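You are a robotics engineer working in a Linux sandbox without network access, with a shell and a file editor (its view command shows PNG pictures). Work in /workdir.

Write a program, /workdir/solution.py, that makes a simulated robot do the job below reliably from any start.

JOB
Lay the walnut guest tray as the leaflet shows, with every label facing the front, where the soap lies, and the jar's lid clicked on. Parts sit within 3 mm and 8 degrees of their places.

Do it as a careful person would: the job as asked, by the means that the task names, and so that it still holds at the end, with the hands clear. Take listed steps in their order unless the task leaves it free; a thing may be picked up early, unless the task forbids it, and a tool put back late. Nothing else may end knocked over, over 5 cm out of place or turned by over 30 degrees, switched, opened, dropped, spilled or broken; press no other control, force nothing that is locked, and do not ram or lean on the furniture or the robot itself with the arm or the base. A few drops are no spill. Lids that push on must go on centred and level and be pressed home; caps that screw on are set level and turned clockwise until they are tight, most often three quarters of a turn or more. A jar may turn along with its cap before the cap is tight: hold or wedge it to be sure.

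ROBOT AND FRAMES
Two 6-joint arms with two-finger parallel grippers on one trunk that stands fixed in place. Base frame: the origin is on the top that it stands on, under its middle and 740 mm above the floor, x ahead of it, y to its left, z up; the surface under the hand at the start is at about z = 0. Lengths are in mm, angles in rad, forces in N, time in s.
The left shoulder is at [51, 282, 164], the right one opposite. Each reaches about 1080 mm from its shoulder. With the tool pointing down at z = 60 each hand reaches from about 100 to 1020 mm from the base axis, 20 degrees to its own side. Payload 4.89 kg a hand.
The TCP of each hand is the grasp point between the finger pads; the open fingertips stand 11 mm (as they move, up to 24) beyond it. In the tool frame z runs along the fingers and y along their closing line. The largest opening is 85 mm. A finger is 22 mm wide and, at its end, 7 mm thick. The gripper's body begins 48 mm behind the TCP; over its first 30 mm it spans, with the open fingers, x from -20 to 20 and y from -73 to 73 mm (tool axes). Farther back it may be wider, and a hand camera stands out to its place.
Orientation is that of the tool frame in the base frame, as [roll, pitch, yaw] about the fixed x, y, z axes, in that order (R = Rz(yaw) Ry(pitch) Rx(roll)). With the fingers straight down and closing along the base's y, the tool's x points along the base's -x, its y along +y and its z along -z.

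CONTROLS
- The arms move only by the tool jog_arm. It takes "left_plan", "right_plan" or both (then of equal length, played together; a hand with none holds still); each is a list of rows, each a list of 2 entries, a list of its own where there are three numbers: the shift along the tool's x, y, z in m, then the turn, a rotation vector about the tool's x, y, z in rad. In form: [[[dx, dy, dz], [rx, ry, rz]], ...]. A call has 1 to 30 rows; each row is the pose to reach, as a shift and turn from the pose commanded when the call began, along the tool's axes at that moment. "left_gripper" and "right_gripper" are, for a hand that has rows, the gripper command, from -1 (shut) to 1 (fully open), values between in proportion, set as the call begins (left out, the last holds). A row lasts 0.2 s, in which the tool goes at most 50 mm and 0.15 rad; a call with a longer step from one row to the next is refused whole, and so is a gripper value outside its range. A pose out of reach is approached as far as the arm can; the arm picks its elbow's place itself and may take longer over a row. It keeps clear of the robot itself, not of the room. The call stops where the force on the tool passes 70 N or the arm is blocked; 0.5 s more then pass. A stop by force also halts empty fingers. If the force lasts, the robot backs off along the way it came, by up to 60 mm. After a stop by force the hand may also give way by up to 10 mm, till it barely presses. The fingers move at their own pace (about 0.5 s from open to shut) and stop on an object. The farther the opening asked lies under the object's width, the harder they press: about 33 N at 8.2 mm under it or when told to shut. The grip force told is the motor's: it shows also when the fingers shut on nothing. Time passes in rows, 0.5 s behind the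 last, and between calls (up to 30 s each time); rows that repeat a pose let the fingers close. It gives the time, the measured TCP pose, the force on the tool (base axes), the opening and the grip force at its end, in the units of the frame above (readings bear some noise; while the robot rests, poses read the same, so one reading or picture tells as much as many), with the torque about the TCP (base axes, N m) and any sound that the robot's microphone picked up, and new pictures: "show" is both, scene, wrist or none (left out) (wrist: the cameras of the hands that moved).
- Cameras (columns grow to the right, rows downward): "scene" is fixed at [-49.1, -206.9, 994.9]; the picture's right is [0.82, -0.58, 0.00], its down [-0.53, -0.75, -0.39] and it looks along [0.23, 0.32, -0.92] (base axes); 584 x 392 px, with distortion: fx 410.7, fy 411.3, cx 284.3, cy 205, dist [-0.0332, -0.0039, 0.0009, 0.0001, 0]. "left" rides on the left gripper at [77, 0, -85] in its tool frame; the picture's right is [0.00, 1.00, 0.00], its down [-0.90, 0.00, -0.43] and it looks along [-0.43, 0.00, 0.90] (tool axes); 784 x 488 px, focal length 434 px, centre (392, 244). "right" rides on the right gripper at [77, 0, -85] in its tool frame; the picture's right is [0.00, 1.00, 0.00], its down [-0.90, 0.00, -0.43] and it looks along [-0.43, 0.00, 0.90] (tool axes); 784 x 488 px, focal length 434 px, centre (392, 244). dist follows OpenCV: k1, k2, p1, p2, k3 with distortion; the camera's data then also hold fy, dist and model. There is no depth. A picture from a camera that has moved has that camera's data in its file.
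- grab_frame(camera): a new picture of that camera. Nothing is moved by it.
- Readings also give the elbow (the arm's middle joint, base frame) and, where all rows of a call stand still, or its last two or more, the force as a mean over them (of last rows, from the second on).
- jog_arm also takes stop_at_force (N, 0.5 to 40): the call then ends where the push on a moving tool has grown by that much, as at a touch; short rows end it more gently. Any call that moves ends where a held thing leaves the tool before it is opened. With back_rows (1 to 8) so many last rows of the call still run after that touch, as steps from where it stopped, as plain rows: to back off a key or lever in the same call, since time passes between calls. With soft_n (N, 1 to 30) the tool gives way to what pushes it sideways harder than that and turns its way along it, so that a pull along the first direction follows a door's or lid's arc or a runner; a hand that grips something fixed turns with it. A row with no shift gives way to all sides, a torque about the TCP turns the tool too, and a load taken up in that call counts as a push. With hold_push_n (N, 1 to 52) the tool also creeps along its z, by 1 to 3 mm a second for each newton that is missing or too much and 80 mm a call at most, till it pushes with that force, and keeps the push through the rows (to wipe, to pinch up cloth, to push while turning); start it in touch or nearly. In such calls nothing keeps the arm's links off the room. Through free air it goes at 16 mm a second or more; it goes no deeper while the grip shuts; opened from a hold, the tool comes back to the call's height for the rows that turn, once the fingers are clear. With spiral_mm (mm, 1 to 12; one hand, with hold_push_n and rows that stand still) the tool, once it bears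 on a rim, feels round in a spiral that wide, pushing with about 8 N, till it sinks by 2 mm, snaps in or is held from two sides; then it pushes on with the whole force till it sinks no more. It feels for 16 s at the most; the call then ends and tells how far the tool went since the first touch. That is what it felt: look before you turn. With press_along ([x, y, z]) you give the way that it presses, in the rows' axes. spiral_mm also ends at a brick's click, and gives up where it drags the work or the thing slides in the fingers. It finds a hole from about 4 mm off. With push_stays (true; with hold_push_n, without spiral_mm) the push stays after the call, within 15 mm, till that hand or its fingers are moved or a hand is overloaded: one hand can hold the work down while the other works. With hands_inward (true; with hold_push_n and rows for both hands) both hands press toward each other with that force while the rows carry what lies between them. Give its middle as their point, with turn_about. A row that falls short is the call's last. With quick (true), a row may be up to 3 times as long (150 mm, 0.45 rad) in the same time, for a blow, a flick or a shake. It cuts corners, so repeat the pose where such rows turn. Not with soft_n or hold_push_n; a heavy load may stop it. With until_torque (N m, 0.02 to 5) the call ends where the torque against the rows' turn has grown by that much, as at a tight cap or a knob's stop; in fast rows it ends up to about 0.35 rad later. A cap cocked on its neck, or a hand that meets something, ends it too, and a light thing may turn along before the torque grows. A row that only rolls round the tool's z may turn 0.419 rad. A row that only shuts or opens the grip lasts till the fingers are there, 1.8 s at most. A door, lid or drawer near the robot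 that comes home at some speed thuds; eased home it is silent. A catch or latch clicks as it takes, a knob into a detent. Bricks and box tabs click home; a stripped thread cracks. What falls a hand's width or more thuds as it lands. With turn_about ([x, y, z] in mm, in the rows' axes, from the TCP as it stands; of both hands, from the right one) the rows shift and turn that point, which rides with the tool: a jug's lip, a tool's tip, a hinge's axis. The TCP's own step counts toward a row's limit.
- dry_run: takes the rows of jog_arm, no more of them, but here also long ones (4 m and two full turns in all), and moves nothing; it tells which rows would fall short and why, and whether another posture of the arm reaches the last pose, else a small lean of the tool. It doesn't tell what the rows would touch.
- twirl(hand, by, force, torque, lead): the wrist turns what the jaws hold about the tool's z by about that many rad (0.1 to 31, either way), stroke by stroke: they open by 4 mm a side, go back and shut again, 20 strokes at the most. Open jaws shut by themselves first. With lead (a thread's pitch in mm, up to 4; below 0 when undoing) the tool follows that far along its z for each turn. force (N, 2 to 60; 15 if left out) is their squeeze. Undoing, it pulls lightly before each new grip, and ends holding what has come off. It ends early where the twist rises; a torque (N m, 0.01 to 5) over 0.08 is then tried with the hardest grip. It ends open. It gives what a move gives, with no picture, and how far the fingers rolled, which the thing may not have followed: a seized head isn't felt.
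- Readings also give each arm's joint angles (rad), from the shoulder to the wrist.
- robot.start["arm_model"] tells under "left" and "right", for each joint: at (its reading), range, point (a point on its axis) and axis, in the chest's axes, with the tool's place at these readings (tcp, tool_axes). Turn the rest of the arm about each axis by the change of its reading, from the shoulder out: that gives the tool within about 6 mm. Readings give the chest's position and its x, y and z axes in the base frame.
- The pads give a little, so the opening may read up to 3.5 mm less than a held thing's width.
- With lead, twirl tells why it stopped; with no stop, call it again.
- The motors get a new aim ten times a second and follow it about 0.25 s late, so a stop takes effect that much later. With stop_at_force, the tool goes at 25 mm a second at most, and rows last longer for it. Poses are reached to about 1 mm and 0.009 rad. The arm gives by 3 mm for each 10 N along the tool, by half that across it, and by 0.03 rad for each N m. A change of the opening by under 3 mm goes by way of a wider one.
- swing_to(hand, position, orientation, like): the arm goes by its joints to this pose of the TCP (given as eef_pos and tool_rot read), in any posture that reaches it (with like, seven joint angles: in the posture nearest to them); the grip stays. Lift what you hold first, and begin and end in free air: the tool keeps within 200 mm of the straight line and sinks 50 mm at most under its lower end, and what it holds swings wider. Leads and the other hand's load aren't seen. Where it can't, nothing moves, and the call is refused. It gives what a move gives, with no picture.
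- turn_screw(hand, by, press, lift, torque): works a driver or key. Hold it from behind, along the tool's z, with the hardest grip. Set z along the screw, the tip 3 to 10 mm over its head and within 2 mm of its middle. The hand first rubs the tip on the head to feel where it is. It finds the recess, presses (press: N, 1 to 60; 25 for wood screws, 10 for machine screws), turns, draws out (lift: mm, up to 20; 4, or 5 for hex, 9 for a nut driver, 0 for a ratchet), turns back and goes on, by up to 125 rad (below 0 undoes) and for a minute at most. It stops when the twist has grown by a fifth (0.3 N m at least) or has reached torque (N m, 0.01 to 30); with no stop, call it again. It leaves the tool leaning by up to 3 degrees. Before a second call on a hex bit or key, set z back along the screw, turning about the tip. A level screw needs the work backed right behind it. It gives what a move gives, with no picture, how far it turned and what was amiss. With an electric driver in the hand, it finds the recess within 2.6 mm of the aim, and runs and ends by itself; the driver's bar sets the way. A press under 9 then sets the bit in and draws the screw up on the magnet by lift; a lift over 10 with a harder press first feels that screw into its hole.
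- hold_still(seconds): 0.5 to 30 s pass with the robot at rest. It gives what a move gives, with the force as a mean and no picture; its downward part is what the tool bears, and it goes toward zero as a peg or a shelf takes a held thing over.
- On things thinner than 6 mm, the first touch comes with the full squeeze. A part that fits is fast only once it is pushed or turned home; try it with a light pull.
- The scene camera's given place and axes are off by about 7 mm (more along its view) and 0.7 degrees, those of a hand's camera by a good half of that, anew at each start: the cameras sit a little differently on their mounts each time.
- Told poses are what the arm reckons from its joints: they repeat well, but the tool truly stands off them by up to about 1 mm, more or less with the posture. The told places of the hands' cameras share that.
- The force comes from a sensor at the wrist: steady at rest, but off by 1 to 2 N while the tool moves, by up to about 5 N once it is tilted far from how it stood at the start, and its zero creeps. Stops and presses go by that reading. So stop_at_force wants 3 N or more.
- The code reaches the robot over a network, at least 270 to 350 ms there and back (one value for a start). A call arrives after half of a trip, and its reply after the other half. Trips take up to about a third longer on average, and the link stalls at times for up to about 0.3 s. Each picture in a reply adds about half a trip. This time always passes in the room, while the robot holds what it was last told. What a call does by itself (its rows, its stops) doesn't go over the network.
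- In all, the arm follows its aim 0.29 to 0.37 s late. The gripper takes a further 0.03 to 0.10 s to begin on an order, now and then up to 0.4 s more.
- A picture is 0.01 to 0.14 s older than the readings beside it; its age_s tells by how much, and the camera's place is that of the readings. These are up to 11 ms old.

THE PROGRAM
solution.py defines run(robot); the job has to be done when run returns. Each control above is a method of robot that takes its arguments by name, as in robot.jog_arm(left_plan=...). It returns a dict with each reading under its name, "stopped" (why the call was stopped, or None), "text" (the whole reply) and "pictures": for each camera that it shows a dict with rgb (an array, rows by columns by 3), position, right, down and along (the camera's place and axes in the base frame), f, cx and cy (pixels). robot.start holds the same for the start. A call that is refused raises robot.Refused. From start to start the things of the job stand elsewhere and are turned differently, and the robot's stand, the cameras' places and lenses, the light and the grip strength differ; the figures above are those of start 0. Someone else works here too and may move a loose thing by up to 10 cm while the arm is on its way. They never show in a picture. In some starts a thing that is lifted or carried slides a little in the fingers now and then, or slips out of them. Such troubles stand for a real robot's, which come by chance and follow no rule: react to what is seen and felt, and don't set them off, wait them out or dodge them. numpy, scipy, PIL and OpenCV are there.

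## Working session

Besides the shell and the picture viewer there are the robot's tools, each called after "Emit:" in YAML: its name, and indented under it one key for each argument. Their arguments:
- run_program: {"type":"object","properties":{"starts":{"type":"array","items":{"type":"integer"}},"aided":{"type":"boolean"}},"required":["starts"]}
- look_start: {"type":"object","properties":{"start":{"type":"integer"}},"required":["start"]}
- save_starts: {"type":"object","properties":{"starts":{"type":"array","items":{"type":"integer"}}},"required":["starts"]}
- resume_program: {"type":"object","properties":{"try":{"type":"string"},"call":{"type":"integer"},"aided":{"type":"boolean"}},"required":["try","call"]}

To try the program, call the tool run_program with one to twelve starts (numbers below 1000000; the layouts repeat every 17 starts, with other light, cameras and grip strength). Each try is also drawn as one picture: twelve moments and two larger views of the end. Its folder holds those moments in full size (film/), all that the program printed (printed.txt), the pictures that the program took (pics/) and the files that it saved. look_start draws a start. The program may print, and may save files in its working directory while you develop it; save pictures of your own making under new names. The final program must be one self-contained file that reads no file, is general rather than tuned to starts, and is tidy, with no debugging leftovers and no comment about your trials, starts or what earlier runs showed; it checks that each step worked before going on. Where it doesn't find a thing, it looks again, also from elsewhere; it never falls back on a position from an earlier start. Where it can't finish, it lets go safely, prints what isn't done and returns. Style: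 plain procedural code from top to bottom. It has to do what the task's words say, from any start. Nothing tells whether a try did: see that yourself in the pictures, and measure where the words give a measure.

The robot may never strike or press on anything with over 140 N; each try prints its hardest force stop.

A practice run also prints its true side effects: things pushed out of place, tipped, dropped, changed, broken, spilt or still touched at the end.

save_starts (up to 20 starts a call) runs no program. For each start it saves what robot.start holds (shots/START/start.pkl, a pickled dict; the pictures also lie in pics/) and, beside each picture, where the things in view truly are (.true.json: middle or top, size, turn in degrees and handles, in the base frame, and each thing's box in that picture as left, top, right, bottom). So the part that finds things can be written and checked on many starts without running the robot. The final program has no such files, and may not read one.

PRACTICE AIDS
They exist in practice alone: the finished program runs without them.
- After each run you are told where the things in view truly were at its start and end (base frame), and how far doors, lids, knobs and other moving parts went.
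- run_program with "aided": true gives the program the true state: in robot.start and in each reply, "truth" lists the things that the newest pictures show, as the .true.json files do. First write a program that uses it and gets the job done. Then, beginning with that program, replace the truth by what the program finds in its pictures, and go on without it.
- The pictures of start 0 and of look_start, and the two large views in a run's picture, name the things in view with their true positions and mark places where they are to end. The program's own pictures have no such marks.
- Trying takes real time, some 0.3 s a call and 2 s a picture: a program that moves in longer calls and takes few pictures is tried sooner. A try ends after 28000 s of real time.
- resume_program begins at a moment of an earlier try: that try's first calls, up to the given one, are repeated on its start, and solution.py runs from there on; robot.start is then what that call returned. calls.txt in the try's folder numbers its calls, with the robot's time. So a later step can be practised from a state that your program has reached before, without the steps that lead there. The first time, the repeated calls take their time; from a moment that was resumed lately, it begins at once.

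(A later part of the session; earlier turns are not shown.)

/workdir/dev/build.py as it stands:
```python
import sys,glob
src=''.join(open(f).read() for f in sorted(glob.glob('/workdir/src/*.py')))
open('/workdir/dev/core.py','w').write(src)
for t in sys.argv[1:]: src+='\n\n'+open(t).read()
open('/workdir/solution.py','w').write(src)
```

```bash
cd /workdir && cat src/e_find.py src/f_search.py
```

```text
# ---------------------------------------------------------------------------------- finding things

SIGHT_RANGE = 720.0
SEARCH_STEP = dict.fromkeys(PARTS, 4.0) | {"tray": 12.0, "supply": 12.0, "leaflet": 16.0}
LOOKS_THE_SAME = {"lotion": 4, "rinse": 4, "tray": 1, "leaflet": 1, "jar": 0, "lid": 0}
FEATURES_NEEDED = dict.fromkeys(THINGS, (0.8, 0.25)) | {
    "leaflet": (0.7, 0.55), "tray": (0.85, 0.4), "supply": (0.75, 0.45), "lotion": (0.75, 0.3), "jar": (0.65, 0.5)}


def middle_of(name, frame):
    return apply(frame, DRAWINGS[name][0][0].mean(0))


def turn_step(name):
    """The turn that moves a thing's far corners by about a search step."""
    return 0.25 if name in PARTS else 1.5 * SEARCH_STEP[name] / np.linalg.norm(DRAWINGS[name][0][0][:, :2], axis=1).max()


def sweep(view, name, frame, shifts, depths, blur):
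    """How well a view shows a thing at `frame` moved by each of the shifts, give or take `blur` mm."""
    points, outward, colours = outline(view, name, frame, 80 if name in PARTS else 140)
    if len(points) == 0:
        return np.zeros(len(shifts))
    across = project(view, points + outward)[0] - project(view, points)[0]
    across = across * blur + unit(across) * 1.2
    pixels, depth = project(view, points + shifts[:, None])
    limit = np.subtract(view["size"], 1)
    inner, outer = (np.clip(pixels + side * across + 0.5, 0, limit).astype(int) @ (1, view["size"][0]) for side in (-1, 1))
    column, row = np.moveaxis(np.clip(pixels / 4 + 0.5, 0, limit // 4).astype(int), -1, 0)
    seen = trust(view, outward) * (depth > 20) * (depth < depths[row, column] + 3)
    signal, matches = view["signal"].reshape(-1, 3), view["matches"].reshape(len(COLOUR_INDEX), -1)
    first, second = signal[inner], signal[outer]
    contrast = np.linalg.norm(first - second, axis=-1) / ((first[..., 0] + second[..., 0]) / 2 + 25)
    merit = contrast / (contrast + 0.12) + matches[colours, inner] - 0.8 * matches[colours, outer]
    return (seen * merit).sum(1) / (0.6 * seen.sum(1) + 0.4 * trust(view, outward).sum())


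def home_in(view, name, frame, depths, reach):
    """The best pose of a thing that may have moved on the level by `reach` mm and turned a little."""
    round_and_upright = LOOKS_THE_SAME.get(name) == 0 and abs(frame[2, 2]) > 0.99
    while reach > 1.5:
        step = reach / 3
        shifts = np.pad(np.mgrid[-3:4, -3:4].reshape(2, -1).T * step, ((0, 0), (0, 1)))
        turns = np.array([0] if round_and_upright else [0, -1, 1, -2, 2]) * turn_step(name) * step / SEARCH_STEP[name]
        middle = pose(middle_of(name, frame))
        frames = middle @ pose(yaw=turns) @ inverse(middle) @ frame
        scores = np.array([sweep(view, name, turned, shifts, depths, 0.6 * step) for turned in frames])
        turn, shift = np.unravel_index(np.argmax(scores - 1e-3 * np.linalg.norm(shifts, axis=1) / step), scores.shape)
        frame, reach = pose(shifts[shift]) @ frames[turn], step
    return frame


def ground(cell, name, spots):
    """The heights on which a thing would rest at these spots."""
    heights = np.zeros(len(spots))
    for base, half, height in (("supply", SUPPLY_HALF, SUPPLY_FLOOR), ("tray", TRAY_BLOCK[:2], TRAY_TOP)):
        if name in PARTS and base in cell["poses"]:
            heights[(np.abs(apply(inverse(cell["poses"][base]), spots)[:, :2]) < half).all(1)] = height
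    return heights


def lying_ways(name):
    """The ways in which a part may lie after a fall, as (turn, how many headings look the same)."""
    if name == "lid":
        return [(pose(roll=np.pi), 0)]
    if name == "jar":
        return [(pose(pitch=np.pi / 2), 1), (pose(roll=np.pi), 0)]
    if name in LOOKS_THE_SAME:
        return [(pose(pitch=np.pi / 2), 1)]
    return [(pose(pitch=np.pi / 2), 2), (pose(roll=np.pi / 2), 2)]


def grounded(name, turn):
    """A turned part with its middle over the origin and its lowest point on the ground."""
    corners = apply(turn, hull_points(name))
    return pose(-np.r_[middle_of(name, turn)[:2], corners[:, 2].min()]) @ turn


def rests(cell, name):
    """The ways in which a thing may rest on a level top, as far as its outline tells them apart."""
    ways = [(np.eye(4), LOOKS_THE_SAME.get(name, 2))]
    if name in cell["fallen"]:
        ways += [(grounded(name, turn), sides) for turn, sides in lying_ways(name)]
    for turn, sides in ways:
        period = 2 * np.pi / max(sides, 1)
        for yaw in np.linspace(0, period, int(period / turn_step(name)) + 1 if sides else 1, endpoint=False):
            yield pose(yaw=yaw) @ turn


def proposals(cell, view, name, depths):
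    """The most promising poses of a thing anywhere on the counter."""
    step, eye = SEARCH_STEP[name], camera_of(view)[:3, 3]
    spots = np.pad(np.mgrid[-260:620:step, -620:620:step].reshape(2, -1).T, ((0, 0), (0, 1)))
    spots[:, 2] = ground(cell, name, spots)
    spots = spots[np.linalg.norm(spots - eye, axis=1) < (SIGHT_RANGE if name in PARTS and view["camera"] in HANDS else 2000)]
    patches = [(corners.mean(0), cv2.distanceTransform(np.uint8(view["matches"][COLOUR_INDEX[colour]] < 0.6), cv2.DIST_L2, 3))
               for corners, colour, _ in DRAWINGS[name] if colour]
    found = []
    for rest in rests(cell, name):
        chosen = spots
        for middle, gaps in patches:
            pixels, depth = project(view, chosen + apply(rest, middle))
            column, row = np.clip(pixels, 0, np.subtract(view["size"], 1)).astype(int).T
            gap = (gaps[row, column] + np.linalg.norm(pixels - np.c_[column, row], axis=1)) * depth / view["focal"][0]
            near, hidden = gap < 3.5 * step, depth > depths[row // 4, column // 4]
            chosen = chosen[(depth > 20) & (near & ~hidden if name in PARTS else near | hidden & (middle is not patches[0][0]))]
        tiles = chosen[:, :2] // (16 * step) @ (1, 1000)
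        for tile in np.unique(tiles):
            centre = chosen[tiles == tile].mean(0)
            scores = sweep(view, name, pose(centre) @ rest, chosen[tiles == tile] - centre, depths, 0.7 * step)
            found.append((scores.max(), pose(chosen[tiles == tile][scores.argmax()]) @ rest))
    best = []
    for score, frame in sorted(found, key=lambda entry: -entry[0]):
        if len(best) < 4 and score > 0.25 and all(np.abs(change_of(inverse(frame) @ other) / np.repeat(
                [step, turn_step(name)], 3)).max() > 2.5 for other in best):
            best.append(frame)
    return best


def doubt_from(cell, view, name, frame):
    """How far off (mm) this view may place a thing."""
    return cell["errors"][view["camera"]] * np.linalg.norm(camera_of(view)[:3, 3] - middle_of(name, frame))


def flattened(name, before, after):
    """The second pose with the height and the lean of the first."""
    start, end = middle_of(name, before), middle_of(name, after)
    return pose((*end[:2], start[2]), yaw_of(after @ inverse(before))) @ pose(-start) @ before


def refine(cell, view, name, frame, depths, reach):
    """A thing's pose near `frame`, and what the view shows of it there."""
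    hiders, doubt, fallen = things(cell, [name]), doubt_from(cell, view, name, frame), name in cell["fallen"]
    start = home_in(view, name, frame, depths, reach)
    lean = 0.15 if fallen else doubt / 1000
    size = np.linalg.norm(np.ptp(project(view, apply(start, DRAWINGS[name][0][0]))[0], axis=0))
    reaches = np.geomspace(np.clip(cell["errors"][view["camera"]] * size, 4, 12), 1.5, 6)
    fitted = fit([view], name, start, hiders, (6, 6, 6 if fallen else doubt / 2, lean, lean, 0.2), None, reaches)
    seen, edges, colour = judge(view, name, fitted, hiders)
    least_edges, least_colour = FEATURES_NEEDED[name]
    return dict(frame=flattened(name, start, fitted), fitted=fitted, seen=seen, merit=edges + 0.3 * (colour + seen),
                shown=seen > 0.4 and edges > least_edges and colour > least_colour,
                missing=edges < least_edges - 0.25 or colour < least_colour / 3)


def find(cell, view, name, depths):
    """The best sighting of a thing anywhere in the view, or None."""
    frames = proposals(cell, view, name, depths)
    if name in cell["fallen"] and ("jar" if name == "lid" else "tray") in cell["poses"]:
        frames.append(place_of(cell, name))
    taken = things(cell, [name, "tray", "supply"]) + MAST + PEDESTALS["left"] + PEDESTALS["right"]
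    sightings = [refine(cell, view, name, frame, depths, 1.2 * SEARCH_STEP[name]) for frame in frames]
    sightings = [sighting for sighting in sightings if sighting["shown"] and (
        name not in PARTS or distance(middle_of(name, sighting["frame"]), taken) > -2)]
    return max(sightings, key=lambda sighting: sighting["merit"] + 0.08 * sighting["frame"][2, 2], default=None)


def gap_between(name, first, second):
    """How far the corners of a thing lie apart in two poses."""
    corners = DRAWINGS[name][0][0]
    return np.linalg.norm(apply(first, corners) - apply(second, corners), axis=1).max()


def set_pose(cell, name, frame, doubt):
    """Note a thing's pose; the parts laid in the guest tray go with it."""
    if name == "tray":
        for part in cell["placed"]:
            cell["poses"][part] = frame @ inverse(cell["poses"]["tray"]) @ cell["poses"][part]
    cell["poses"][name], cell["doubts"][name] = frame, doubt


def lose(cell, name, frame):
    """Note that a thing is no longer where it was last known to be."""
    cell["poses"].pop(name, None)
    cell["examined"].discard(name)
    cell["placed"].discard(name)
    cell["last seen"][name] = frame
    if name in PARTS:
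        cell["fallen"][name] = frame


def follow(cell, view, name, robot_depths):
    """Bring what is known of one thing up to date with a view."""
    known = cell["poses"].get(name)
    expected = 1.0 if known is None else judge(view, name, known, things(cell, [name]))[0]
    if expected < 0.4:
        return
    depths = np.minimum(robot_depths, depth_picture(view, things(cell, [name])))
    if known is not None:
        doubt, near = cell["doubts"][name], doubt_from(cell, view, name, known)
        sighting = refine(cell, view, name, known, depths, doubt + near + 3)
        if sighting["shown"]:
            view["shown"][name] = sighting
            fresh = near / sighting["seen"]
            if fresh < 1.3 * doubt or gap_between(name, known, sighting["frame"]) > 1.5 * (doubt + fresh):
                set_pose(cell, name, sighting["frame"], fresh)
        if not sighting["missing"] or expected < 0.6 or near > max(doubt, 9) or name == "leaflet":
            return
    sighting = find(cell, view, name, depths)
    if sighting is not None:
        view["shown"][name] = sighting
        cell["examined"].discard(name)
        set_pose(cell, name, sighting["frame"], doubt_from(cell, view, name, sighting["frame"]) / sighting["seen"])
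    elif known is not None and name in PARTS:
        lose(cell, name, known)


def follow_held(cell, view, hand):
    """Measure how the part that a hand holds has slid and turned between the pads."""
    (name, in_hand), tool = cell["held"][hand], view["tool"]
    between_fingers, hiders = view | {"blockers": [], "closing line": tool[:3, 1]}, things(cell, ["tray", "supply", "leaflet"])
    axes = tool @ pose(pitch=np.arctan2(-tool[2, 0], -tool[2, 2]))
    shifts = np.mgrid[-3:3.1:1.0, -1.6:1.7:0.8, -3:24:1.0].reshape(3, -1).T
    scores = sweep(between_fingers, name, tool @ in_hand, shifts @ axes[:3, :3].T, depth_picture(between_fingers, hiders), 0.4)
    shift = axes[:3, :3] @ shifts[np.argmax(scores - np.abs(shifts) @ (0.02, 0, 0.004))]
    frame = fit([between_fingers], name, pose(shift) @ tool @ in_hand, hiders, (0.3, 1, 1.5, 0.003, 0.008, 0.003), axes,
                (5, 4, 3, 2.5, 2, 2))
    _, edges, colour = judge(between_fingers, name, frame, hiders)
    if edges > 0.5 and colour > 0.15:
        cell["held"][hand] = name, inverse(tool) @ frame
        view["shown"][name] = dict(frame=frame)
    view["blockers"] += [(*shape[:3], 1.5) for shape in solids_of(name, tool @ cell["held"][hand][1])]


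def study(cell, view):
    """Bring what is known of all the things up to date with a view."""
    prepare(cell, view)
    for hand, held in cell["held"].items():
        if held and hand == view["camera"]:
            follow_held(cell, view, hand)
    robot_depths = depth_picture(view, view["blockers"])
    for name in THINGS:
        if name not in cell["placed"] and name not in [held[0] for held in cell["held"].values() if held]:
            follow(cell, view, name, robot_depths)
    return view


def look(cell, camera):
    return study(cell, snap(cell, camera))


def twins(name):
    """The turns that leave a labelled part's outline as it is."""
    if name in LOOKS_THE_SAME:
        return pose(yaw=np.arange(4) * np.pi / 2)
    middle = pose(middle_of(name, np.eye(4)))
    return middle @ pose(yaw=np.array([0, np.pi, 0, np.pi]), pitch=np.array([0, 0, np.pi, np.pi])) @ inverse(middle)


def label_in_sight(cell, view, name, frame):
    """The points of a part's label that the view shows, and how good a look at the label that is."""
    half, bottom, top = PARTS[name]["label"]
    x, z = np.mgrid[2 - half:half - 2:7j, bottom + 2:top - 2:7j].reshape(2, -1)
    points = apply(frame, np.c_[x, np.full(len(x), -PARTS[name]["blocks"][0][1] - 0.5), z])
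    facing = unit(camera_of(view)[:3, 3] - points.mean(0)) @ -frame[:3, 1]
    points = points[in_sight(view, points, things(cell, [name]))]
    return points, np.clip(facing / 0.2 - 1, 0, 1) * min(len(points) / 25, 1)


def label_evidence(cell, views, name, frame):
    """From 1, where the views show the label at this pose, to -1, where they show a bare side."""
    total, weight = 0.0, 0.0
    for view in views:
        points, worth = label_in_sight(cell, view, name, frame)
        if worth > 0:
            column, row = project(view, points)[0].round().astype(int).T
            matches = view["matches"][:, row, column].mean(1)
            total += worth * (matches[COLOUR_INDEX["black" if name == "lotion" else "pale"]] - matches[COLOUR_INDEX[name]])
            weight += worth
    return total / max(weight, 0.8)


# ---------------------------------------------------------------------------------- looking about

UNCALIBRATED, ON_TRAY, ON_SUPPLY, SCENE_CALIBRATED = 0.025, 0.004, 0.007, 0.006
SEEN_FROM_A_HAND = 22.0


def counter_grid():
    x, y = np.mgrid[-130:480:25, -500:510:25].reshape(2, -1)
    points = np.c_[x, y, np.full(len(x), 25.0)]
    return points[distance(points, MAST + PEDESTALS["left"] + PEDESTALS["right"]) > 10]


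def covered(cell, view, points):
    """At which of these points a part would show in the view."""
    near = np.linalg.norm(points - camera_of(view)[:3, 3], axis=1) < SIGHT_RANGE - 60
    return near & in_sight(view, points, things(cell, [name for name in THINGS if name != "leaflet"]), 25)


def search(cell, names):
    """Look over the counter, first where they were last seen, until a hand's camera has shown these things."""
    points = counter_grid()
    weights = np.ones(len(points))
    for name in names:
        if name in cell["last seen"]:
            weights += 100 * np.exp(-(np.linalg.norm(points[:, :2] - cell["last seen"][name][:2, 3], axis=1) / 130) ** 2)
            cell["unseen"] = points[weights > 40]
    for attempt in range(16):
        missing = [name for name in names if name not in cell["poses"]]
        vague = [name for name in names if name in PARTS and name not in missing and cell["doubts"][name] > SEEN_FROM_A_HAND]
        if not missing and not (vague and attempt < 8):
            break
        if attempt == 8:
            cell["fallen"] = {name: np.eye(4) for name in missing if name in PARTS} | cell["fallen"]
        if "leaflet" in cell["poses"]:
            cell["floor"] = OVER_THINGS
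        weights *= distance(points, things(cell, ["tray", "supply"])) > 0
        spots = np.vstack([points] + [middle_of(name, cell["poses"][name]) for name in vague])
        shares = np.r_[weights / weights.sum() * (4 if missing else 0), np.full(len(vague), 1.0)]
        options = overlooks(cell, "left") + overlooks(cell, "right")
        if attempt > 1:
            options += [option for hand in HANDS for option in viewpoints(
                cell, hand, spots[cell["random"].choice(len(spots), p=shares / shares.sum())], (380, 450))]
        view = go_and_look(cell, options, lambda view: shares[covered(cell, view, spots)].sum())
        if view is not None:
            weights[covered(cell, view, points)] *= 0.2
            cell["unseen"] = cell["unseen"][~covered(cell, view, cell["unseen"])]
    cell["unseen"] = points[:0]
    return all(name in cell["poses"] for name in names)


def share_in_sight(cell, view, name, frame, border=4):
    return in_sight(view, outline(view, name, frame, 40)[0], things(cell, [name]), border).sum() / 40


def solve_mount(cell, views, name):
    """The mount of a camera and the pose of a thing with which all its views of that thing agree."""
    known, doubt, hiders = cell["poses"][name], cell["doubts"][name], things(cell, [name])
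    spread = np.array([doubt, doubt, 0.5, 0.001, 0.001, doubt / 100, 5, 5, 5, 0.012, 0.012, 0.012])
    change, prior = np.zeros(12), np.diag(4 / spread ** 2)
    seen = [fit([view], name, view["shown"][name]["fitted"], hiders, (10, 10, 10, 0.03, 0.03, 0.1)) for view in views]
    terms = [edge_terms(view, name, frame, hiders, 1.5) for view, frame in zip(views, seen)]
    for _ in range(4):
        normal, right, misses = prior.copy(), -prior @ change, []
        for view, fitted, (points, gradients, _, weights) in zip(views, seen, terms):
            frame, camera = known @ nudge(change[:6]), view["told"] @ nudge(change[6:])
            apart = apply(camera @ inverse(camera_of(view)), points) - apply(frame @ inverse(fitted), points)
            offsets = (apart * gradients).sum(1)
            rows = np.c_[by_change(frame, points, gradients), -by_change(camera, points, gradients)]
            normal += rows.T * weights @ rows / 8
            right += rows.T * weights @ offsets / 8
            misses.append(np.sqrt(np.average(offsets ** 2, weights=weights + 1e-9)))
        change += np.linalg.solve(normal, right)
    return nudge(change[6:]), known @ nudge(change[:6]), np.array(misses)


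def calibrate(cell, hand, name, error):
    """Find how a hand's camera sits on its mount, from views of one of the trays with the hand turned differently."""
    if name not in cell["poses"] or (hand, name) in cell["given up"]:
        return False
    views, headings = [], []

    def worth(view):
        share, eye = share_in_sight(cell, view, name, cell["poses"][name]), camera_of(view)
        novelty = min([np.linalg.norm(eye[:3, 0] - heading) for heading in headings] + [1.5])
        return (share > 0.55) * (2 + 2 * share + novelty - np.linalg.norm(eye[:3, 3] - cell["poses"][name][:3, 3]) / 300)

    for _ in range(7):
        view = go_and_look(cell, viewpoints(cell, hand, middle_of(name, cell["poses"][name]), (200, 250, 310, 400)), worth)
        if view is None:
            return False
        headings.append(camera_of(view)[:3, 0])
        if name in view["shown"]:
            views.append(view)
        if len(views) >= 4:
            mount, frame, misses = solve_mount(cell, views, name)
            if misses.max() < 1.5:
                cell["mounts"][hand][:], cell["errors"][hand] = mount, error
                set_pose(cell, name, flattened(name, cell["poses"][name], frame), 300 * error)
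                for view in views:
                    study(cell, view)
                return True
            del views[misses.argmax()]
    cell["given up"].add((hand, name))
    return False


def calibrate_hands(cell):
    """Calibrate each hand's camera that still needs it and now can be."""
    for hand in sorted(HANDS, key=lambda hand: cell["poses"]["tray"][1, 3] * MIRROR[hand][1]):
        if cell["errors"][hand] > ON_TRAY and not calibrate(cell, hand, "tray", ON_TRAY):
            if cell["errors"][hand] > ON_SUPPLY:
                calibrate(cell, hand, "supply", ON_SUPPLY)


def calibrated_hands(cell):
    return [hand for hand in HANDS if cell["errors"][hand] < UNCALIBRATED] or HANDS


def overview(cell):
    """A look from the scene camera with the arms raised, which calibrates it once the guest tray's pose is sure."""
    for hand in HANDS:
        stand_upright(cell, hand)
    view = look(cell, "scene")
    if cell["errors"]["scene"] > SCENE_CALIBRATED and "tray" in view["shown"] and cell["doubts"]["tray"] < 3:
        cell["mounts"]["scene"][:], cell["errors"]["scene"] = solve_mount(cell, [view], "tray")[0], SCENE_CALIBRATED
        study(cell, view)


def sharpen(cell, name):
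    """Look from a hand at a large thing, as long as its pose is in doubt."""
    for _ in range(2):
        if cell["doubts"].get(name, 0) > 5:
            frame = cell["poses"][name]
            options = [option for hand in calibrated_hands(cell)
                       for option in overlooks(cell, hand) + viewpoints(cell, hand, middle_of(name, frame), (330, 450))]
            go_and_look(cell, options, lambda view: 6 * share_in_sight(cell, view, name, frame) - 3)


def label_odds(cell, views, name):
    """For each of a part's twin poses, the evidence that it is the true one."""
    frames = cell["poses"][name] @ twins(name)
    odds = np.array([label_evidence(cell, views, name, frame) for frame in frames])
    was_up = cell["fallen"].get(name, np.eye(4))[:3, 2]
    return odds + np.minimum(frames[:, :3, 2] @ was_up, 0) * (0.6 if name in cell["fallen"] else 2) + 0.05 * np.einsum(
        "kij,ij->k", frames[:, :3, :3], cell["fallen"].get(name, np.zeros((4, 4)))[:3, :3])


def examine(cell, name, taker):
    """Look at a part from close by, best with the hand that is to take it, until its pose and its label's side are certain."""
    views, headings, labelled = [], [], "label" in PARTS[name]
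    for attempt in range(10):
        if name not in cell["poses"] and not search(cell, [name]):
            raise Trouble("the %s is nowhere to be seen" % name)
        frame, hiders = cell["poses"][name], things(cell, [name])
        views = [view for view in views if np.linalg.norm(
            middle_of(name, view["shown"][name]["frame"]) - middle_of(name, frame)) < 6]
        odds = label_odds(cell, views, name) if labelled else np.ones(1)
        certain = not labelled or odds.max() > 0.5 or np.sort(odds)[-2] < -0.4 < odds.max()
        if len(views) >= 2 and (certain or attempt > 6):
            lean = 0.2 if name in cell["fallen"] else 0.002
            fitted = fit(views[-3:], name, views[-1]["shown"][name]["fitted"] if lean > 0.1 else frame, hiders,
                         (4, 4, 40 * lean, lean, lean, 0.1))
            level = flattened(name, frame, fitted)
            best = fitted if gap_between(name, level, fitted) > 3.5 else level
            set_pose(cell, name, best @ twins(name)[label_odds(cell, views, name).argmax()] if labelled else best, 1.0)
            cell["fallen"].pop(name, None)
            cell["examined"].add(name)
            return
        unknown = [] if certain else [frame @ twin for twin, odd in zip(twins(name), odds) if odd > -0.4]
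        corners = apply(frame, hull_points(name))

        def worth(view):
            share, ray = in_sight(view, corners, hiders, 20).mean(), camera_of(view)[:3, 3] - corners.mean(0)
            novelty = min([np.linalg.norm(unit(ray) - heading) for heading in headings] + [0.7])
            sides = sum(label_in_sight(cell, view, name, side)[1] for side in unknown)
            closeness = 0.6 * (view["camera"] == taker) - doubt_from(cell, view, name, frame)
            return (share > 0.55) * (2 + 2 * share + 1.5 * novelty + sides + closeness)

        view = go_and_look(cell, [option for hand in calibrated_hands(cell) for option in viewpoints(
            cell, hand, corners.mean(0), (220, 280, 350, 440))], worth)
        if view is None:
            break
        headings.append(unit(camera_of(view)[:3, 3] - corners.mean(0)))
        if name in view["shown"]:
            views.append(view)
        elif name in cell["poses"] and not views and len(headings) % 3 == 0:
            lose(cell, name, frame)
    raise Trouble("the %s does not show clearly" % name)
```

```bash
cd /workdir && cat src/g_plan.py src/h_handle.py
```

```text
# ---------------------------------------------------------------------------------- choosing grips

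TILTS = (0.0, 0.3, -0.3, 0.55, -0.55, 0.8, -0.8)
FINGER_PLAY = 13.0
GRIP_GAP = 2.0


def is_round(name):
    return LOOKS_THE_SAME.get(name) == 0


def place_of(cell, name):
    """Where a part belongs."""
    if name == "lid":
        return raised(cell["poses"]["jar"], JAR_HEIGHT - LID_PLUG)
    return cell["poses"]["tray"] @ pose((*PARTS[name]["place"], POCKET_FLOOR))


def grips(name, frame):
    """The ways to hold a part that rests at `frame`: tool poses in its frame, widths, and (yaw, tilt, tips' height)."""
    half_x, half_y = PARTS[name]["blocks"][0][:2]
    yaws = np.arange(0, 2 * np.pi, np.pi / (8 if is_round(name) else 2))
    ways = np.array(list(itertools.product(yaws, TILTS, PARTS[name]["grips"])))
    yaw, tilt, height = ways.T
    widths = 2 * np.where(np.abs(np.cos(yaw)) > 0.5, half_y, half_x)
    along, sideways = np.eye(3)[2], np.round(frame[2, :3]) * (1, 1, 0)
    pads = (height + 11 * np.abs(np.sin(tilt)) + 8 * np.cos(tilt))[:, None] * along
    pads += sideways * max(19 - np.abs(sideways) @ (half_x, half_y, 0), 0)
    tools = pose(pads, yaw, tilt) @ DOWN @ pose((8 - tip_reach(widths))[:, None] * along)
    if frame[2, 2] < -0.7:
        tools = pose(along * PARTS[name]["blocks"][0][3]) @ DOWN @ tools
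    return tools, widths, ways


def column(tools, name, frame):
    """Tool poses from a hover, in which a part that rested at `frame` clears all others, down to the grip."""
    hover = HOVER - min(apply(frame, hull_points(name))[:, 2].min(), 12)
    return np.stack([raised(tools, height) for height in (hover, 65, 35, 15, 0)], -3)


def grip_gaps(cell, hand, name, frame, in_part, widths):
    """For grips of a part at `frame`, the least gap on the way down to each; -1 where there is no way."""
    tools = frame @ in_part
    joints, reachable = postures(hand, column(tools, name, frame), swing_range(cell, hand))
    joints, reachable = joints.reshape(len(tools), -1, 6), reachable.reshape(len(tools), -1).all(1)
    reachable &= (np.ptp(joints[..., 5], axis=1) < 1) & (tools[:, 2, 2] < -0.5)
    room, gaps = room_of(cell, [name]), np.full(len(tools), -1.0)
    for width in np.unique(widths[reachable]):
        chosen = reachable & (widths == width)
        around = clearance(hand, joints[chosen].reshape(-1, 6), width + FINGER_PLAY, room).reshape(chosen.sum(), -1)
        balls = hand_balls(width + FINGER_PLAY)
        own = distance(apply(tools[chosen], balls[:, :3]), solids_of(name, frame)) - balls[:, 3]
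        gaps[chosen] = np.where(own.min(1) > 3, (around - (8, 4, 2, 0, 0)).min(1), -1)
    return gaps


def room_beside(cell, hand, name, table, index):
    """How much room the other arm can leave for one grip of a table."""
    if (hand, index) not in table["rooms"]:
        tools = column(table["frame"] @ table["grips"][index], name, table["frame"])
        options = stand_by(cell, hand, solve(hand, tools)[0], table["widths"][index] + FINGER_PLAY)
        table["rooms"][hand, index] = options[0][0] if options else 0
    return table["rooms"][hand, index]


def grip_table(cell, name, frame, taken_from=None):
    """The grips of a part at `frame`, with their gaps for each hand; those that have failed get none."""
    in_part, widths, ways = grips(name, frame if taken_from is None else taken_from)
    gaps = {hand: grip_gaps(cell, hand, name, frame, in_part, widths) for hand in HANDS}
    for hand, tool in cell["failed"].get(name, []):
        gaps[hand][np.abs((frame @ in_part - tool)[:, :3] * (1, 1, 1, 0.01)).max((1, 2)) < 0.2] = -1
    return dict(frame=frame, grips=in_part, widths=widths, ways=ways, gaps=gaps, rooms={})


def best_grip(cell, name, start, goal):
    """The best hand and grip to take a part from one pose to another, given as grip tables, or None."""
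    ways, may_turn = start["ways"], is_round(name) and start["frame"][2, 2] > 0.7 and start is not goal
    pairs = (ways[:, None, 1:] == ways[:, 1:]).all(2) if may_turn else np.eye(len(ways), dtype=bool)
    options, plans = [], []
    for hand in HANDS:
        gaps = start["gaps"][hand], goal["gaps"][hand]
        for first, second in np.argwhere(pairs & (np.minimum.outer(*gaps) > GRIP_GAP)):
            cost = 3 / gaps[0][first] + 3 / gaps[1][second] + 2 * ways[first, 1] ** 2 + ways[first, 2] / 100
            options.append((cost + 40 * cell["errors"][hand], hand, first, second))
    for cost, hand, first, second in sorted(options):
        if plans and cost > min(plan["cost"] for plan in plans):
            break
        room = room_beside(cell, hand, name, start, first)
        room = room and min(room, room_beside(cell, hand, name, goal, second))
        if room > 0:
            plans.append(dict(name=name, hand=hand, grip=start["grips"][first], width=start["widths"][first],
                              cost=cost + 12 / room - 0.4))
    return min(plans, key=lambda plan: plan["cost"], default=None)


def free_spots(cell, name, turn=np.eye(4)):
    """Poses on the open counter between the things, where a part can be set down for a new grip."""
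    x, y = np.mgrid[-60:400:15, -400:400:15].reshape(2, -1)
    spots = np.c_[x, y, np.full(len(x), 3.0)]
    counter = cv2.convexHull(np.array(cell["stood"], np.float32))
    spots = spots[[cv2.pointPolygonTest(counter, (float(x), float(y)), False) >= 0 for x, y, _ in spots]]
    solids = room_of(cell, [name]) + MAST + PEDESTALS["left"] + PEDESTALS["right"]
    low, high = distance(spots, solids, 70), distance(spots + (0, 0, 60), solids, 110)
    room = np.minimum(low + 40, high) * (low > np.linalg.norm(apply(turn, hull_points(name))[:, :2], axis=1).max() + 8)
    chosen = []
    for index in np.argsort(-room)[:np.count_nonzero(room)]:
        if all(np.linalg.norm(spots[index] - spot) > 45 for spot in chosen):
            chosen.append(spots[index])
    return [pose((*spot[:2], 0), yaw) @ turn for spot in chosen[:8] for yaw in np.arange(0, 2 * np.pi, np.pi / 3)]


def is_within_reach(cell, name):
    """Whether a part can be gripped both where it is and in its place."""
    tables = (grip_table(cell, name, frame) for frame in (cell["poses"][name], place_of(cell, name)))
    return all(best_grip(cell, name, table, table) for table in tables)


def plans_to_spots(cell, start, name, turn=np.eye(4)):
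    """Plans that take a part from the pose of a grip table to one free spot after another."""
    for spot in free_spots(cell, name, turn):
        plan = best_grip(cell, name, start, grip_table(cell, name, spot, start["frame"]))
        if plan:
            yield dict(plan, spot=spot)


def plan_move(cell, name):
    """A hand and grip that take a part to its place, or else to a spot from which another grip does better."""
    if not is_within_reach(cell, name):
        return None
    frame = cell["poses"][name]
    start, goal = grip_table(cell, name, frame), grip_table(cell, name, place_of(cell, name))
    if frame[2, 2] < -0.7:
        return next(plans_to_spots(cell, start, name, grounded(name, lying_ways(name)[0][0])), None)
    direct = frame[2, 2] > 0.7 and best_grip(cell, name, start, goal)
    if direct and direct["cost"] < 2.4:
        return direct
    plans = [direct] if direct else []
    for first in plans_to_spots(cell, start, name):
        second = best_grip(cell, name, grip_table(cell, name, first["spot"]), goal)
        if second:
            plans.append(dict(first, cost=first["cost"] + second["cost"] + 0.3))
        if len(plans) > 5:
            break
    return min(plans, key=lambda plan: plan["cost"], default=None)


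def supposing(cell, changes):
    """The cell as it would be with some parts elsewhere, or gone where their pose is None."""
    return cell | {"poses": {name: frame for name, frame in (cell["poses"] | changes).items() if frame is not None}}


def plan_clearing(cell, name):
    """A plan that sets aside one of the fewest loose parts that keep the hands from this one, or None."""
    loose = [part for part in PARTS if part != name and part in cell["poses"] and part not in cell["placed"]]
    for group in itertools.chain(*(itertools.combinations(loose, count) for count in (1, 2))):
        gone = dict.fromkeys(group)
        for part in group if is_within_reach(supposing(cell, gone), name) else ():
            for plan in plans_to_spots(cell, grip_table(cell, part, cell["poses"][part]), part):
                if is_within_reach(supposing(cell, gone | {part: plan["spot"]}), name):
                    return plan
    return None


# ---------------------------------------------------------------------------------- handling

PATIENCE = 3000.0
SQUEEZE = 9.0
LAST_LOOK = 45.0
TOLERANCE, TURN_TOLERANCE = 3.0, np.radians(8)


def downward(cell, hand):
    """Straight down, in the tool's axes."""
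    return (-tool_now(cell, hand)[2, :3]).tolist()


def descend(cell, hand, goal):
    """Go to a pose among the things, where nothing should be touched."""
    if slide(cell, hand, goal, stop_at_force=8):
        raise Trouble("the %s hand met something" % hand)


def take(cell, plan):
    """Grip a part as planned, if it is still where it was, and lift it."""
    name, hand, grip, width, planned = plan["name"], plan["hand"], plan["grip"], plan["width"], cell["poses"][plan["name"]]
    attempt = (hand, planned @ grip)
    cell["failed"].setdefault(name, []).append(attempt)
    if not travel(cell, hand, column(planned @ grip, name, planned), width + FINGER_PLAY):
        raise Trouble("there is no clear way to the %s" % name)
    for height in (LAST_LOOK, 0):
        look(cell, hand)
        frame = cell["poses"].get(name)
        if name not in cell["examined"] or gap_between(name, planned, frame) > 6:
            cell["examined"].discard(name)
            raise Trouble("the %s has been moved" % name)
        if grip_gaps(cell, hand, name, frame, grip[None], np.array([width]))[0] < 0.5:
            raise Trouble("there is too little room beside the %s" % name)
        descend(cell, hand, raised(frame @ grip, height))
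    settle(cell, hand, frame @ grip)
    set_opening(cell, hand, width - SQUEEZE, 5)
    if abs(opening_now(cell, hand) - width + 1) > 3.5:
        set_opening(cell, hand, max(width, opening_now(cell, hand)) + FINGER_PLAY)
        cell["examined"].discard(name)
        raise Trouble("the fingers did not close on the %s" % name)
    cell["failed"][name].pop()
    cell["held"][hand], cell["last seen"][name] = (name, inverse(grip)), cell["poses"].pop(name)
    rise(cell, hand)


def carry(cell, hand, goal):
    """Bring a held part over a pose; gives the turn with which it came, as a round part may have any, or None."""
    name, in_hand = cell["held"][hand]
    width = held_width(cell, hand)
    turns = pose(yaw=np.arange(16 if is_round(name) else 1) * np.pi / 8)
    choice = turns @ inverse(in_hand)
    gaps = grip_gaps(cell, hand, name, goal, choice, np.full(len(turns), width))
    for index in np.argsort(-gaps)[:np.count_nonzero(gaps > 0.5)]:
        if travel(cell, hand, column(goal @ choice[index], name, goal)):
            return turns[index]
        cell["failed"].setdefault(name, []).append((hand, goal @ choice[index]))
    return None


def let_go(cell, hand, frame):
    """Open the fingers round a part that rests at `frame`, and leave it."""
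    name, width = cell["held"][hand][0], held_width(cell, hand)
    cell["held"][hand] = None
    set_pose(cell, name, frame, 2.0)
    set_opening(cell, hand, width + FINGER_PLAY - 3)
    rise(cell, hand)


def set_down(cell, hand, spot):
    """Stand a held part on a free spot, if there is a way there."""
    turn = carry(cell, hand, spot)
    if turn is None:
        return False
    look(cell, hand)
    name, in_hand = cell["held"][hand]
    tool = spot @ turn @ inverse(in_hand)
    slide(cell, hand, raised(tool, 8), stop_at_force=4) or slide(cell, hand, raised(tool, -10), 2.0, stop_at_force=4)
    let_go(cell, hand, spot @ turn)
    if name not in look(cell, hand)["shown"]:
        cell["examined"].discard(name)
    return True


def aim(cell, hand, turn):
    """The tool's pose that puts a held part in its place, from one picture of both the part and the guest tray."""
    view = look(cell, hand)
    name, in_hand = cell["held"][hand]
    hiders, known = things(cell, ["tray"]), cell["poses"]["tray"]
    tray = flattened("tray", known, fit([view], "tray", known, hiders, (2, 2, 0.5, 0.001, 0.001, 0.02), None, (8, 6, 4, 3, 2, 2)))
    if judge(view, "tray", tray, hiders)[1] > 0.6:
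        set_pose(cell, "tray", tray, 1.5)
    return place_of(cell, name) @ turn @ inverse(in_hand)


def put_in_place(cell, hand):
    """Lower a held part into its place, feeling for the hole if it lands on the rim."""
    name = cell["held"][hand][0]
    depth = LID_PLUG if name == "lid" else TRAY_TOP - POCKET_FLOOR
    for _ in range(3):
        expected = place_of(cell, name)
        turn = carry(cell, hand, expected)
        if turn is None:
            raise Trouble("there is no clear way to the place of the %s" % name)
        tool = aim(cell, hand, turn)
        if gap_between(name, expected, place_of(cell, name)) < 6:
            break
    for radius in (3, 4, 6):
        slide(cell, hand, raised(tool, depth + 6), stop_at_force=6)
        tool = aim(cell, hand, turn)
        settle(cell, hand, raised(tool, depth + 4))
        touched = slide(cell, hand, raised(tool, -9), 2.0, stop_at_force=4)
        if touched and tool_now(cell, hand)[2, 3] - tool[2, 3] > 0.55 * depth:
            jog(cell, hand, [tool_now(cell, hand)] * 2, hold_push_n=8, spiral_mm=radius, press_along=downward(cell, hand))
        if tool_now(cell, hand)[2, 3] - tool[2, 3] < 0.55 * depth:
            let_go(cell, hand, place_of(cell, name) @ turn)
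            cell["placed"].add(name)
            return
    raise Trouble("the %s does not go into its place" % name)


def is_in_place(cell, view, name):
    """Whether a view shows a laid part in its place, with its label to the front; None if it cannot tell."""
    goal, hiders = place_of(cell, name), things(cell, [name])
    if judge(view, name, goal, hiders)[0] < 0.35:
        return None
    frame = fit([view], name, goal, hiders, (1, 1, 2, 0.01, 0.01, 0.02), None, (6, 5, 4, 3, 2, 2))
    _, edges, colour = judge(view, name, frame, hiders)
    error = change_of(inverse(goal) @ frame)
    if "label" in PARTS[name] and label_evidence(cell, [view], name, frame) < -0.6:
        return False
    if edges > 0.6 and np.linalg.norm(error[:3]) < TOLERANCE and np.linalg.norm(error[3:]) < TURN_TOLERANCE:
        return True
    return False if edges < 0.45 or colour < 0.1 or np.linalg.norm(error[:3]) > 1.5 * TOLERANCE else None


def confirm(cell, names, view=None):
    """Look until each of these laid parts is seen in its place, or twice seen not to be; those count as lost."""
    votes, headings = dict.fromkeys(names, 0), []
    for _ in range(6):
        for name in list(votes) if view else []:
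            verdict = is_in_place(cell, view, name)
            votes[name] += verdict is False
            if votes[name] == 2:
                lose(cell, name, place_of(cell, name))
            if verdict or votes[name] == 2:
                del votes[name]
        if not votes:
            return
        frames = {name: place_of(cell, name) for name in votes}
        middle = np.mean([middle_of(name, frame) for name, frame in frames.items()], axis=0)

        def worth(view):
            shares = [in_sight(view, apply(frame, hull_points(name)), things(cell, [name])).mean() + (
                label_in_sight(cell, view, name, frame)[1] if "label" in PARTS[name] else 0) for name, frame in frames.items()]
            ray = unit(camera_of(view)[:3, 3] - middle)
            return 2 * np.mean(shares) + 2 * min([np.linalg.norm(ray - heading) for heading in headings] + [0.5])

        hands = [hand for hand in HANDS if cell["errors"][hand] == min(cell["errors"].values())] or HANDS
        view = go_and_look(cell, [option for hand in hands for option in viewpoints(cell, hand, middle, (260, 330))], worth)
        headings += [unit(camera_of(view)[:3, 3] - middle)] if view else []


def press_lid(cell):
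    """Press the lid home with shut fingertips on its middle, until it clicks."""
    lid = place_of(cell, "lid")
    yaw, tilt = np.array(list(itertools.product(np.arange(16) * np.pi / 8, TILTS[:5]))).T
    tips = np.c_[11 * np.sign(tilt), np.zeros(len(tilt)), np.full(len(tilt), -tip_reach(0))]
    choice = pose((0, 0, PARTS["lid"]["blocks"][0][3] + 5), yaw, tilt) @ DOWN @ pose(tips)
    options = [(3 / gap + 4 * tilt[index] ** 2 + length_of([joints_now(cell, hand), solve(hand, lid @ choice[index])[0][0]]) / 5000,
                hand, index) for hand in HANDS
               for index, gap in enumerate(grip_gaps(cell, hand, "lid", lid, choice, np.zeros(len(choice)))) if gap > GRIP_GAP]
    for _, hand, index in sorted(options)[:12]:
        if not travel(cell, hand, column(lid @ choice[index], "lid", lid), 0):
            continue
        descend(cell, hand, raised(lid @ choice[index], 6))
        slide(cell, hand, raised(lid @ choice[index], -9), 2.0, stop_at_force=4)
        for push in (10, 15, 22, 30, 40):
            jog(cell, hand, [tool_now(cell, hand)] * 4, hold_push_n=push, press_along=downward(cell, hand))
            if has_clicked(cell) and push > 10:
                break
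        rise(cell, hand)
        return


def has_clicked(cell):
    return any("snap" in sound or "click" in sound for sound in cell["heard"])


def recover(cell):
    """After trouble: both hands empty and above the things."""
    for hand in HANDS:
        try:
            rise(cell, hand)
            if cell["held"][hand]:
                name, in_hand = cell["held"][hand]
                if not any(set_down(cell, hand, spot) for spot in free_spots(cell, name) + [cell["last seen"][name]]):
                    slide(cell, hand, raised(tool_now(cell, hand), -1.5 * HOVER), 5.0, stop_at_force=4)
                    let_go(cell, hand, tool_now(cell, hand) @ in_hand)
                    lose(cell, name, cell["poses"][name])
        except (Trouble, cell["robot"].Refused) as trouble:
            print("while recovering:", trouble)


def move(cell, plan):
    """Take a part as planned, and lay it in its place or stand it on the plan's spot."""
    take(cell, plan)
    if "spot" not in plan:
        cell["heard"].clear()
        put_in_place(cell, plan["hand"])
        confirm(cell, [plan["name"]], look(cell, plan["hand"]))
    elif not set_down(cell, plan["hand"], plan["spot"]):
        raise Trouble("there is no clear way to set the %s down" % plan["name"])


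def lay(cell, name):
    """Bring one part to its place, in as many moves as that takes."""
    for _ in range(20):
        if name in cell["placed"] or (name == "lid" and "jar" not in cell["placed"]) or cell["reading"]["clock"] > PATIENCE:
            return
        try:
            lost = [part for part in cell["fallen"] if part not in cell["poses"] and part not in cell["given up"]]
            if not search(cell, lost):
                cell["given up"].update(part for part in lost if part not in cell["poses"])
            if name not in cell["poses"]:
                return
            calibrate_hands(cell)
            plan = plan_move(cell, name) or plan_clearing(cell, name) or dict(name=name, hand=None)
            if plan["name"] not in cell["examined"]:
                examine(cell, plan["name"], plan["hand"])
            elif plan["hand"]:
                move(cell, plan)
            elif not cell["failed"].pop(name, None):
                return
        except (Trouble, cell["robot"].Refused) as trouble:
            print("trying again:", trouble)
            recover(cell)


def survey(cell):
    """Find all the things and calibrate the cameras; tells whether the guest tray was found."""
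    study(cell, new_view(cell, "scene", cell["robot"].start["pictures"]["scene"]))
    overview(cell)
    search(cell, THINGS)
    if "tray" not in cell["poses"]:
        return False
    cell["floor"] = OVER_THINGS
    cell["stood"] = [frame[:2, 3] for frame in cell["poses"].values()]
    calibrate_hands(cell)
    overview(cell)
    for name in ("leaflet", "supply"):
        sharpen(cell, name)
    return True


def new_cell(robot):
    cameras = HANDS + ("scene",)
    return {"robot": robot, "reading": robot.start, "heard": [], "random": np.random.default_rng(0),
            "mounts": {camera: np.eye(4) for camera in cameras}, "errors": dict.fromkeys(cameras, UNCALIBRATED),
            "tints": {camera: [] for camera in cameras}, "floor": LEAFLET_TOP + 20, "unseen": counter_grid(),
            "poses": {}, "doubts": {}, "last seen": {}, "fallen": {}, "failed": {}, "held": dict.fromkeys(HANDS),
            "trails": {hand: [] for hand in HANDS},
            "examined": set(), "placed": set(), "given up": set()}


def run(robot):
    cell, clicked = new_cell(robot), False
    try:
        for _ in range(3 if survey(cell) else 0):
            for name in PARTS:
                if name not in cell["placed"]:
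                    lay(cell, name)
            if "lid" in cell["placed"] and not clicked:
                press_lid(cell)
                clicked = has_clicked(cell)
            hidden = {"jar"} if "lid" in cell["placed"] else set()
            confirm(cell, [name for name in PARTS if name in cell["placed"] - hidden])
            clicked &= "lid" in cell["placed"]
            if clicked and len(cell["placed"]) == len(PARTS):
                break
        for hand in HANDS:
            stand_upright(cell, hand)
    except (Trouble, robot.Refused) as trouble:
        print("stopping:", trouble)
        recover(cell)
    undone = ["the %s is not in its place" % name for name in PARTS if name not in cell["placed"]]
    undone += [] if clicked else ["the lid is not clicked on"]
    print("Not done: " + "; ".join(undone) if undone else "The guest tray is laid.")
```

```bash
cd /workdir && python dev/build.py dev/watch.py && python -c "import solution"
```

```text
(no output)
```

Emit:
run_program:
  starts: [4,2,5,3]
  aided: true

```text
start 4: the program ran to its end; ended at 928 s after 390 calls; force stops 0; side effects: none; picture: runs/021_start4/film.png
truly, at the start (base frame, mm): walnut guest tray middle [135.0, -176.0, 11.0], turned -79.0 degrees; body lotion bottle middle [298.0, 137.0, 41.0], turned 16.0 degrees; mouth rinse bottle middle [301.0, -141.0, 41.0], turned -173.0 degrees; dental kit carton middle [-31.0, 111.0, 45.0], turned -120.0 degrees; shower cap carton middle [282.0, 21.0, 31.0], turned 6.0 degrees; wrapped face soap middle [122.0, 199.0, 19.0], turned -53.0 degrees; cotton pad jar middle [125.0, 103.0, 27.0], turned 0.0 degrees; bamboo jar lid middle [126.0, 40.0, 13.0], turned -90.0 degrees; guest tray leaflet middle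 [470.0, 25.0, 133.0], turned -81.0 degrees; white supply tray middle [160.0, 140.0, 7.0], turned -90.0 degrees
truly, at the end (base frame, mm): walnut guest tray middle [132.0, -175.0, 11.0], turned -79.0 degrees; body lotion bottle middle [144.0, -72.0, 47.0], turned -79.0 degrees; mouth rinse bottle middle [153.0, -125.0, 47.0], turned -79.0 degrees; dental kit carton middle [167.0, -189.0, 51.0], turned -79.0 degrees; shower cap carton middle [180.0, -257.0, 37.0], turned -79.0 degrees; wrapped face soap middle [113.0, -235.0, 21.0], turned -79.0 degrees; cotton pad jar middle [92.0, -111.0, 29.0], turned -78.0 degrees; bamboo jar lid middle [92.0, -111.0, 54.0], turned -78.0 degrees
The guest tray is laid.

start 2: the program ran to its end; ended at 942 s after 394 calls; force stops 0; side effects: none; picture: runs/021_start2/film.png
truly, at the start (base frame, mm): walnut guest tray middle [191.0, -200.0, 11.0], turned -93.0 degrees; body lotion bottle middle [288.0, 246.0, 41.0], turned 55.0 degrees; mouth rinse bottle middle [212.0, 77.0, 45.0], turned -12.0 degrees; dental kit carton middle [379.0, 384.0, 45.0], turned -52.0 degrees; shower cap carton middle [126.0, 7.0, 31.0], turned 164.0 degrees; wrapped face soap middle [153.0, 267.0, 19.0], turned -102.0 degrees; cotton pad jar middle [134.0, 164.0, 27.0], turned -102.0 degrees; bamboo jar lid middle [101.0, 93.0, 13.0], turned -151.0 degrees; guest tray leaflet middle [491.0, -28.0, 133.0], turned -88.0 degrees
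truly, at the end (base frame, mm): walnut guest tray middle [191.0, -201.0, 11.0], turned -93.0 degrees; body lotion bottle middle [228.0, -104.0, 47.0], turned -93.0 degrees; mouth rinse bottle middle [224.0, -156.0, 47.0], turned -93.0 degrees; dental kit carton middle [221.0, -221.0, 51.0], turned -93.0 degrees; shower cap carton middle [218.0, -292.0, 37.0], turned -93.0 degrees; wrapped face soap middle [158.0, -254.0, 21.0], turned -93.0 degrees; cotton pad jar middle [168.0, -129.0, 29.0], turned -111.0 degrees; bamboo jar lid middle [168.0, -129.0, 54.0], turned 20.0 degrees
The guest tray is laid.

start 5: the program ran to its end; ended at 1337 s after 550 calls; force stops 0; side effects: none; picture: runs/021_start5/film.png
truly, at the start (base frame, mm): walnut guest tray middle [135.0, -121.0, 11.0], turned -97.0 degrees; body lotion bottle middle [283.0, 259.0, 41.0], turned 156.0 degrees; dental kit carton middle [169.0, 97.0, 49.0], turned -112.0 degrees; shower cap carton middle [264.0, 80.0, 31.0], turned 150.0 degrees; wrapped face soap middle [98.0, 249.0, 19.0], turned 37.0 degrees; cotton pad jar middle [110.0, 180.0, 27.0], turned -84.0 degrees; bamboo jar lid middle [105.0, 65.0, 13.0], turned 141.0 degrees; guest tray leaflet middle [496.0, 3.0, 133.0], turned -90.0 degrees
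truly, at the end (base frame, mm): walnut guest tray middle [135.0, -100.0, 11.0], turned -98.0 degrees; body lotion bottle middle [179.0, -7.0, 47.0], turned -98.0 degrees; mouth rinse bottle middle [171.0, -59.0, 47.0], turned -98.0 degrees; dental kit carton middle [163.0, -123.0, 51.0], turned -98.0 degrees; shower cap carton middle [154.0, -193.0, 37.0], turned -98.0 degrees; wrapped face soap middle [97.0, -150.0, 21.0], turned -98.0 degrees; cotton pad jar middle [116.0, -26.0, 29.0], turned 84.0 degrees; bamboo jar lid middle [105.0, 66.0, 13.0], turned 141.0 degrees
Not done: the lid is not in its place; the lid is not clicked on

start 3: the program ran to its end; ended at 1077 s after 475 calls; force stops 0; side effects: none; picture: runs/021_start3/film.png
truly, at the start (base frame, mm): walnut guest tray middle [167.0, -161.0, 11.0], turned -92.0 degrees; body lotion bottle middle [-20.0, 264.0, 41.0], turned -84.0 degrees; mouth rinse bottle middle [369.0, 212.0, 41.0], turned 126.0 degrees; shower cap carton middle [330.0, 334.0, 31.0], turned -89.0 degrees; wrapped face soap middle [141.0, 260.0, 19.0], turned -107.0 degrees; cotton pad jar middle [125.0, 176.0, 27.0], turned -90.0 degrees; bamboo jar lid middle [126.0, 86.0, 13.0], turned -90.0 degrees; guest tray leaflet middle [408.0, -105.0, 133.0], turned -107.0 degrees
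truly, at the end (base frame, mm): walnut guest tray middle [168.0, -163.0, 11.0], turned -94.0 degrees; body lotion bottle middle [205.0, -67.0, 47.0], turned -94.0 degrees; mouth rinse bottle middle [202.0, -119.0, 47.0], turned -94.0 degrees; dental kit carton middle [198.0, -184.0, 51.0], turned -94.0 degrees; shower cap carton middle [194.0, -255.0, 37.0], turned -94.0 degrees; wrapped face soap middle [135.0, -216.0, 21.0], turned -93.0 degrees; cotton pad jar middle [146.0, -90.0, 29.0], turned -55.0 degrees; bamboo jar lid middle [146.0, -90.0, 55.0], turned 122.0 degrees
The guest tray is laid.
```

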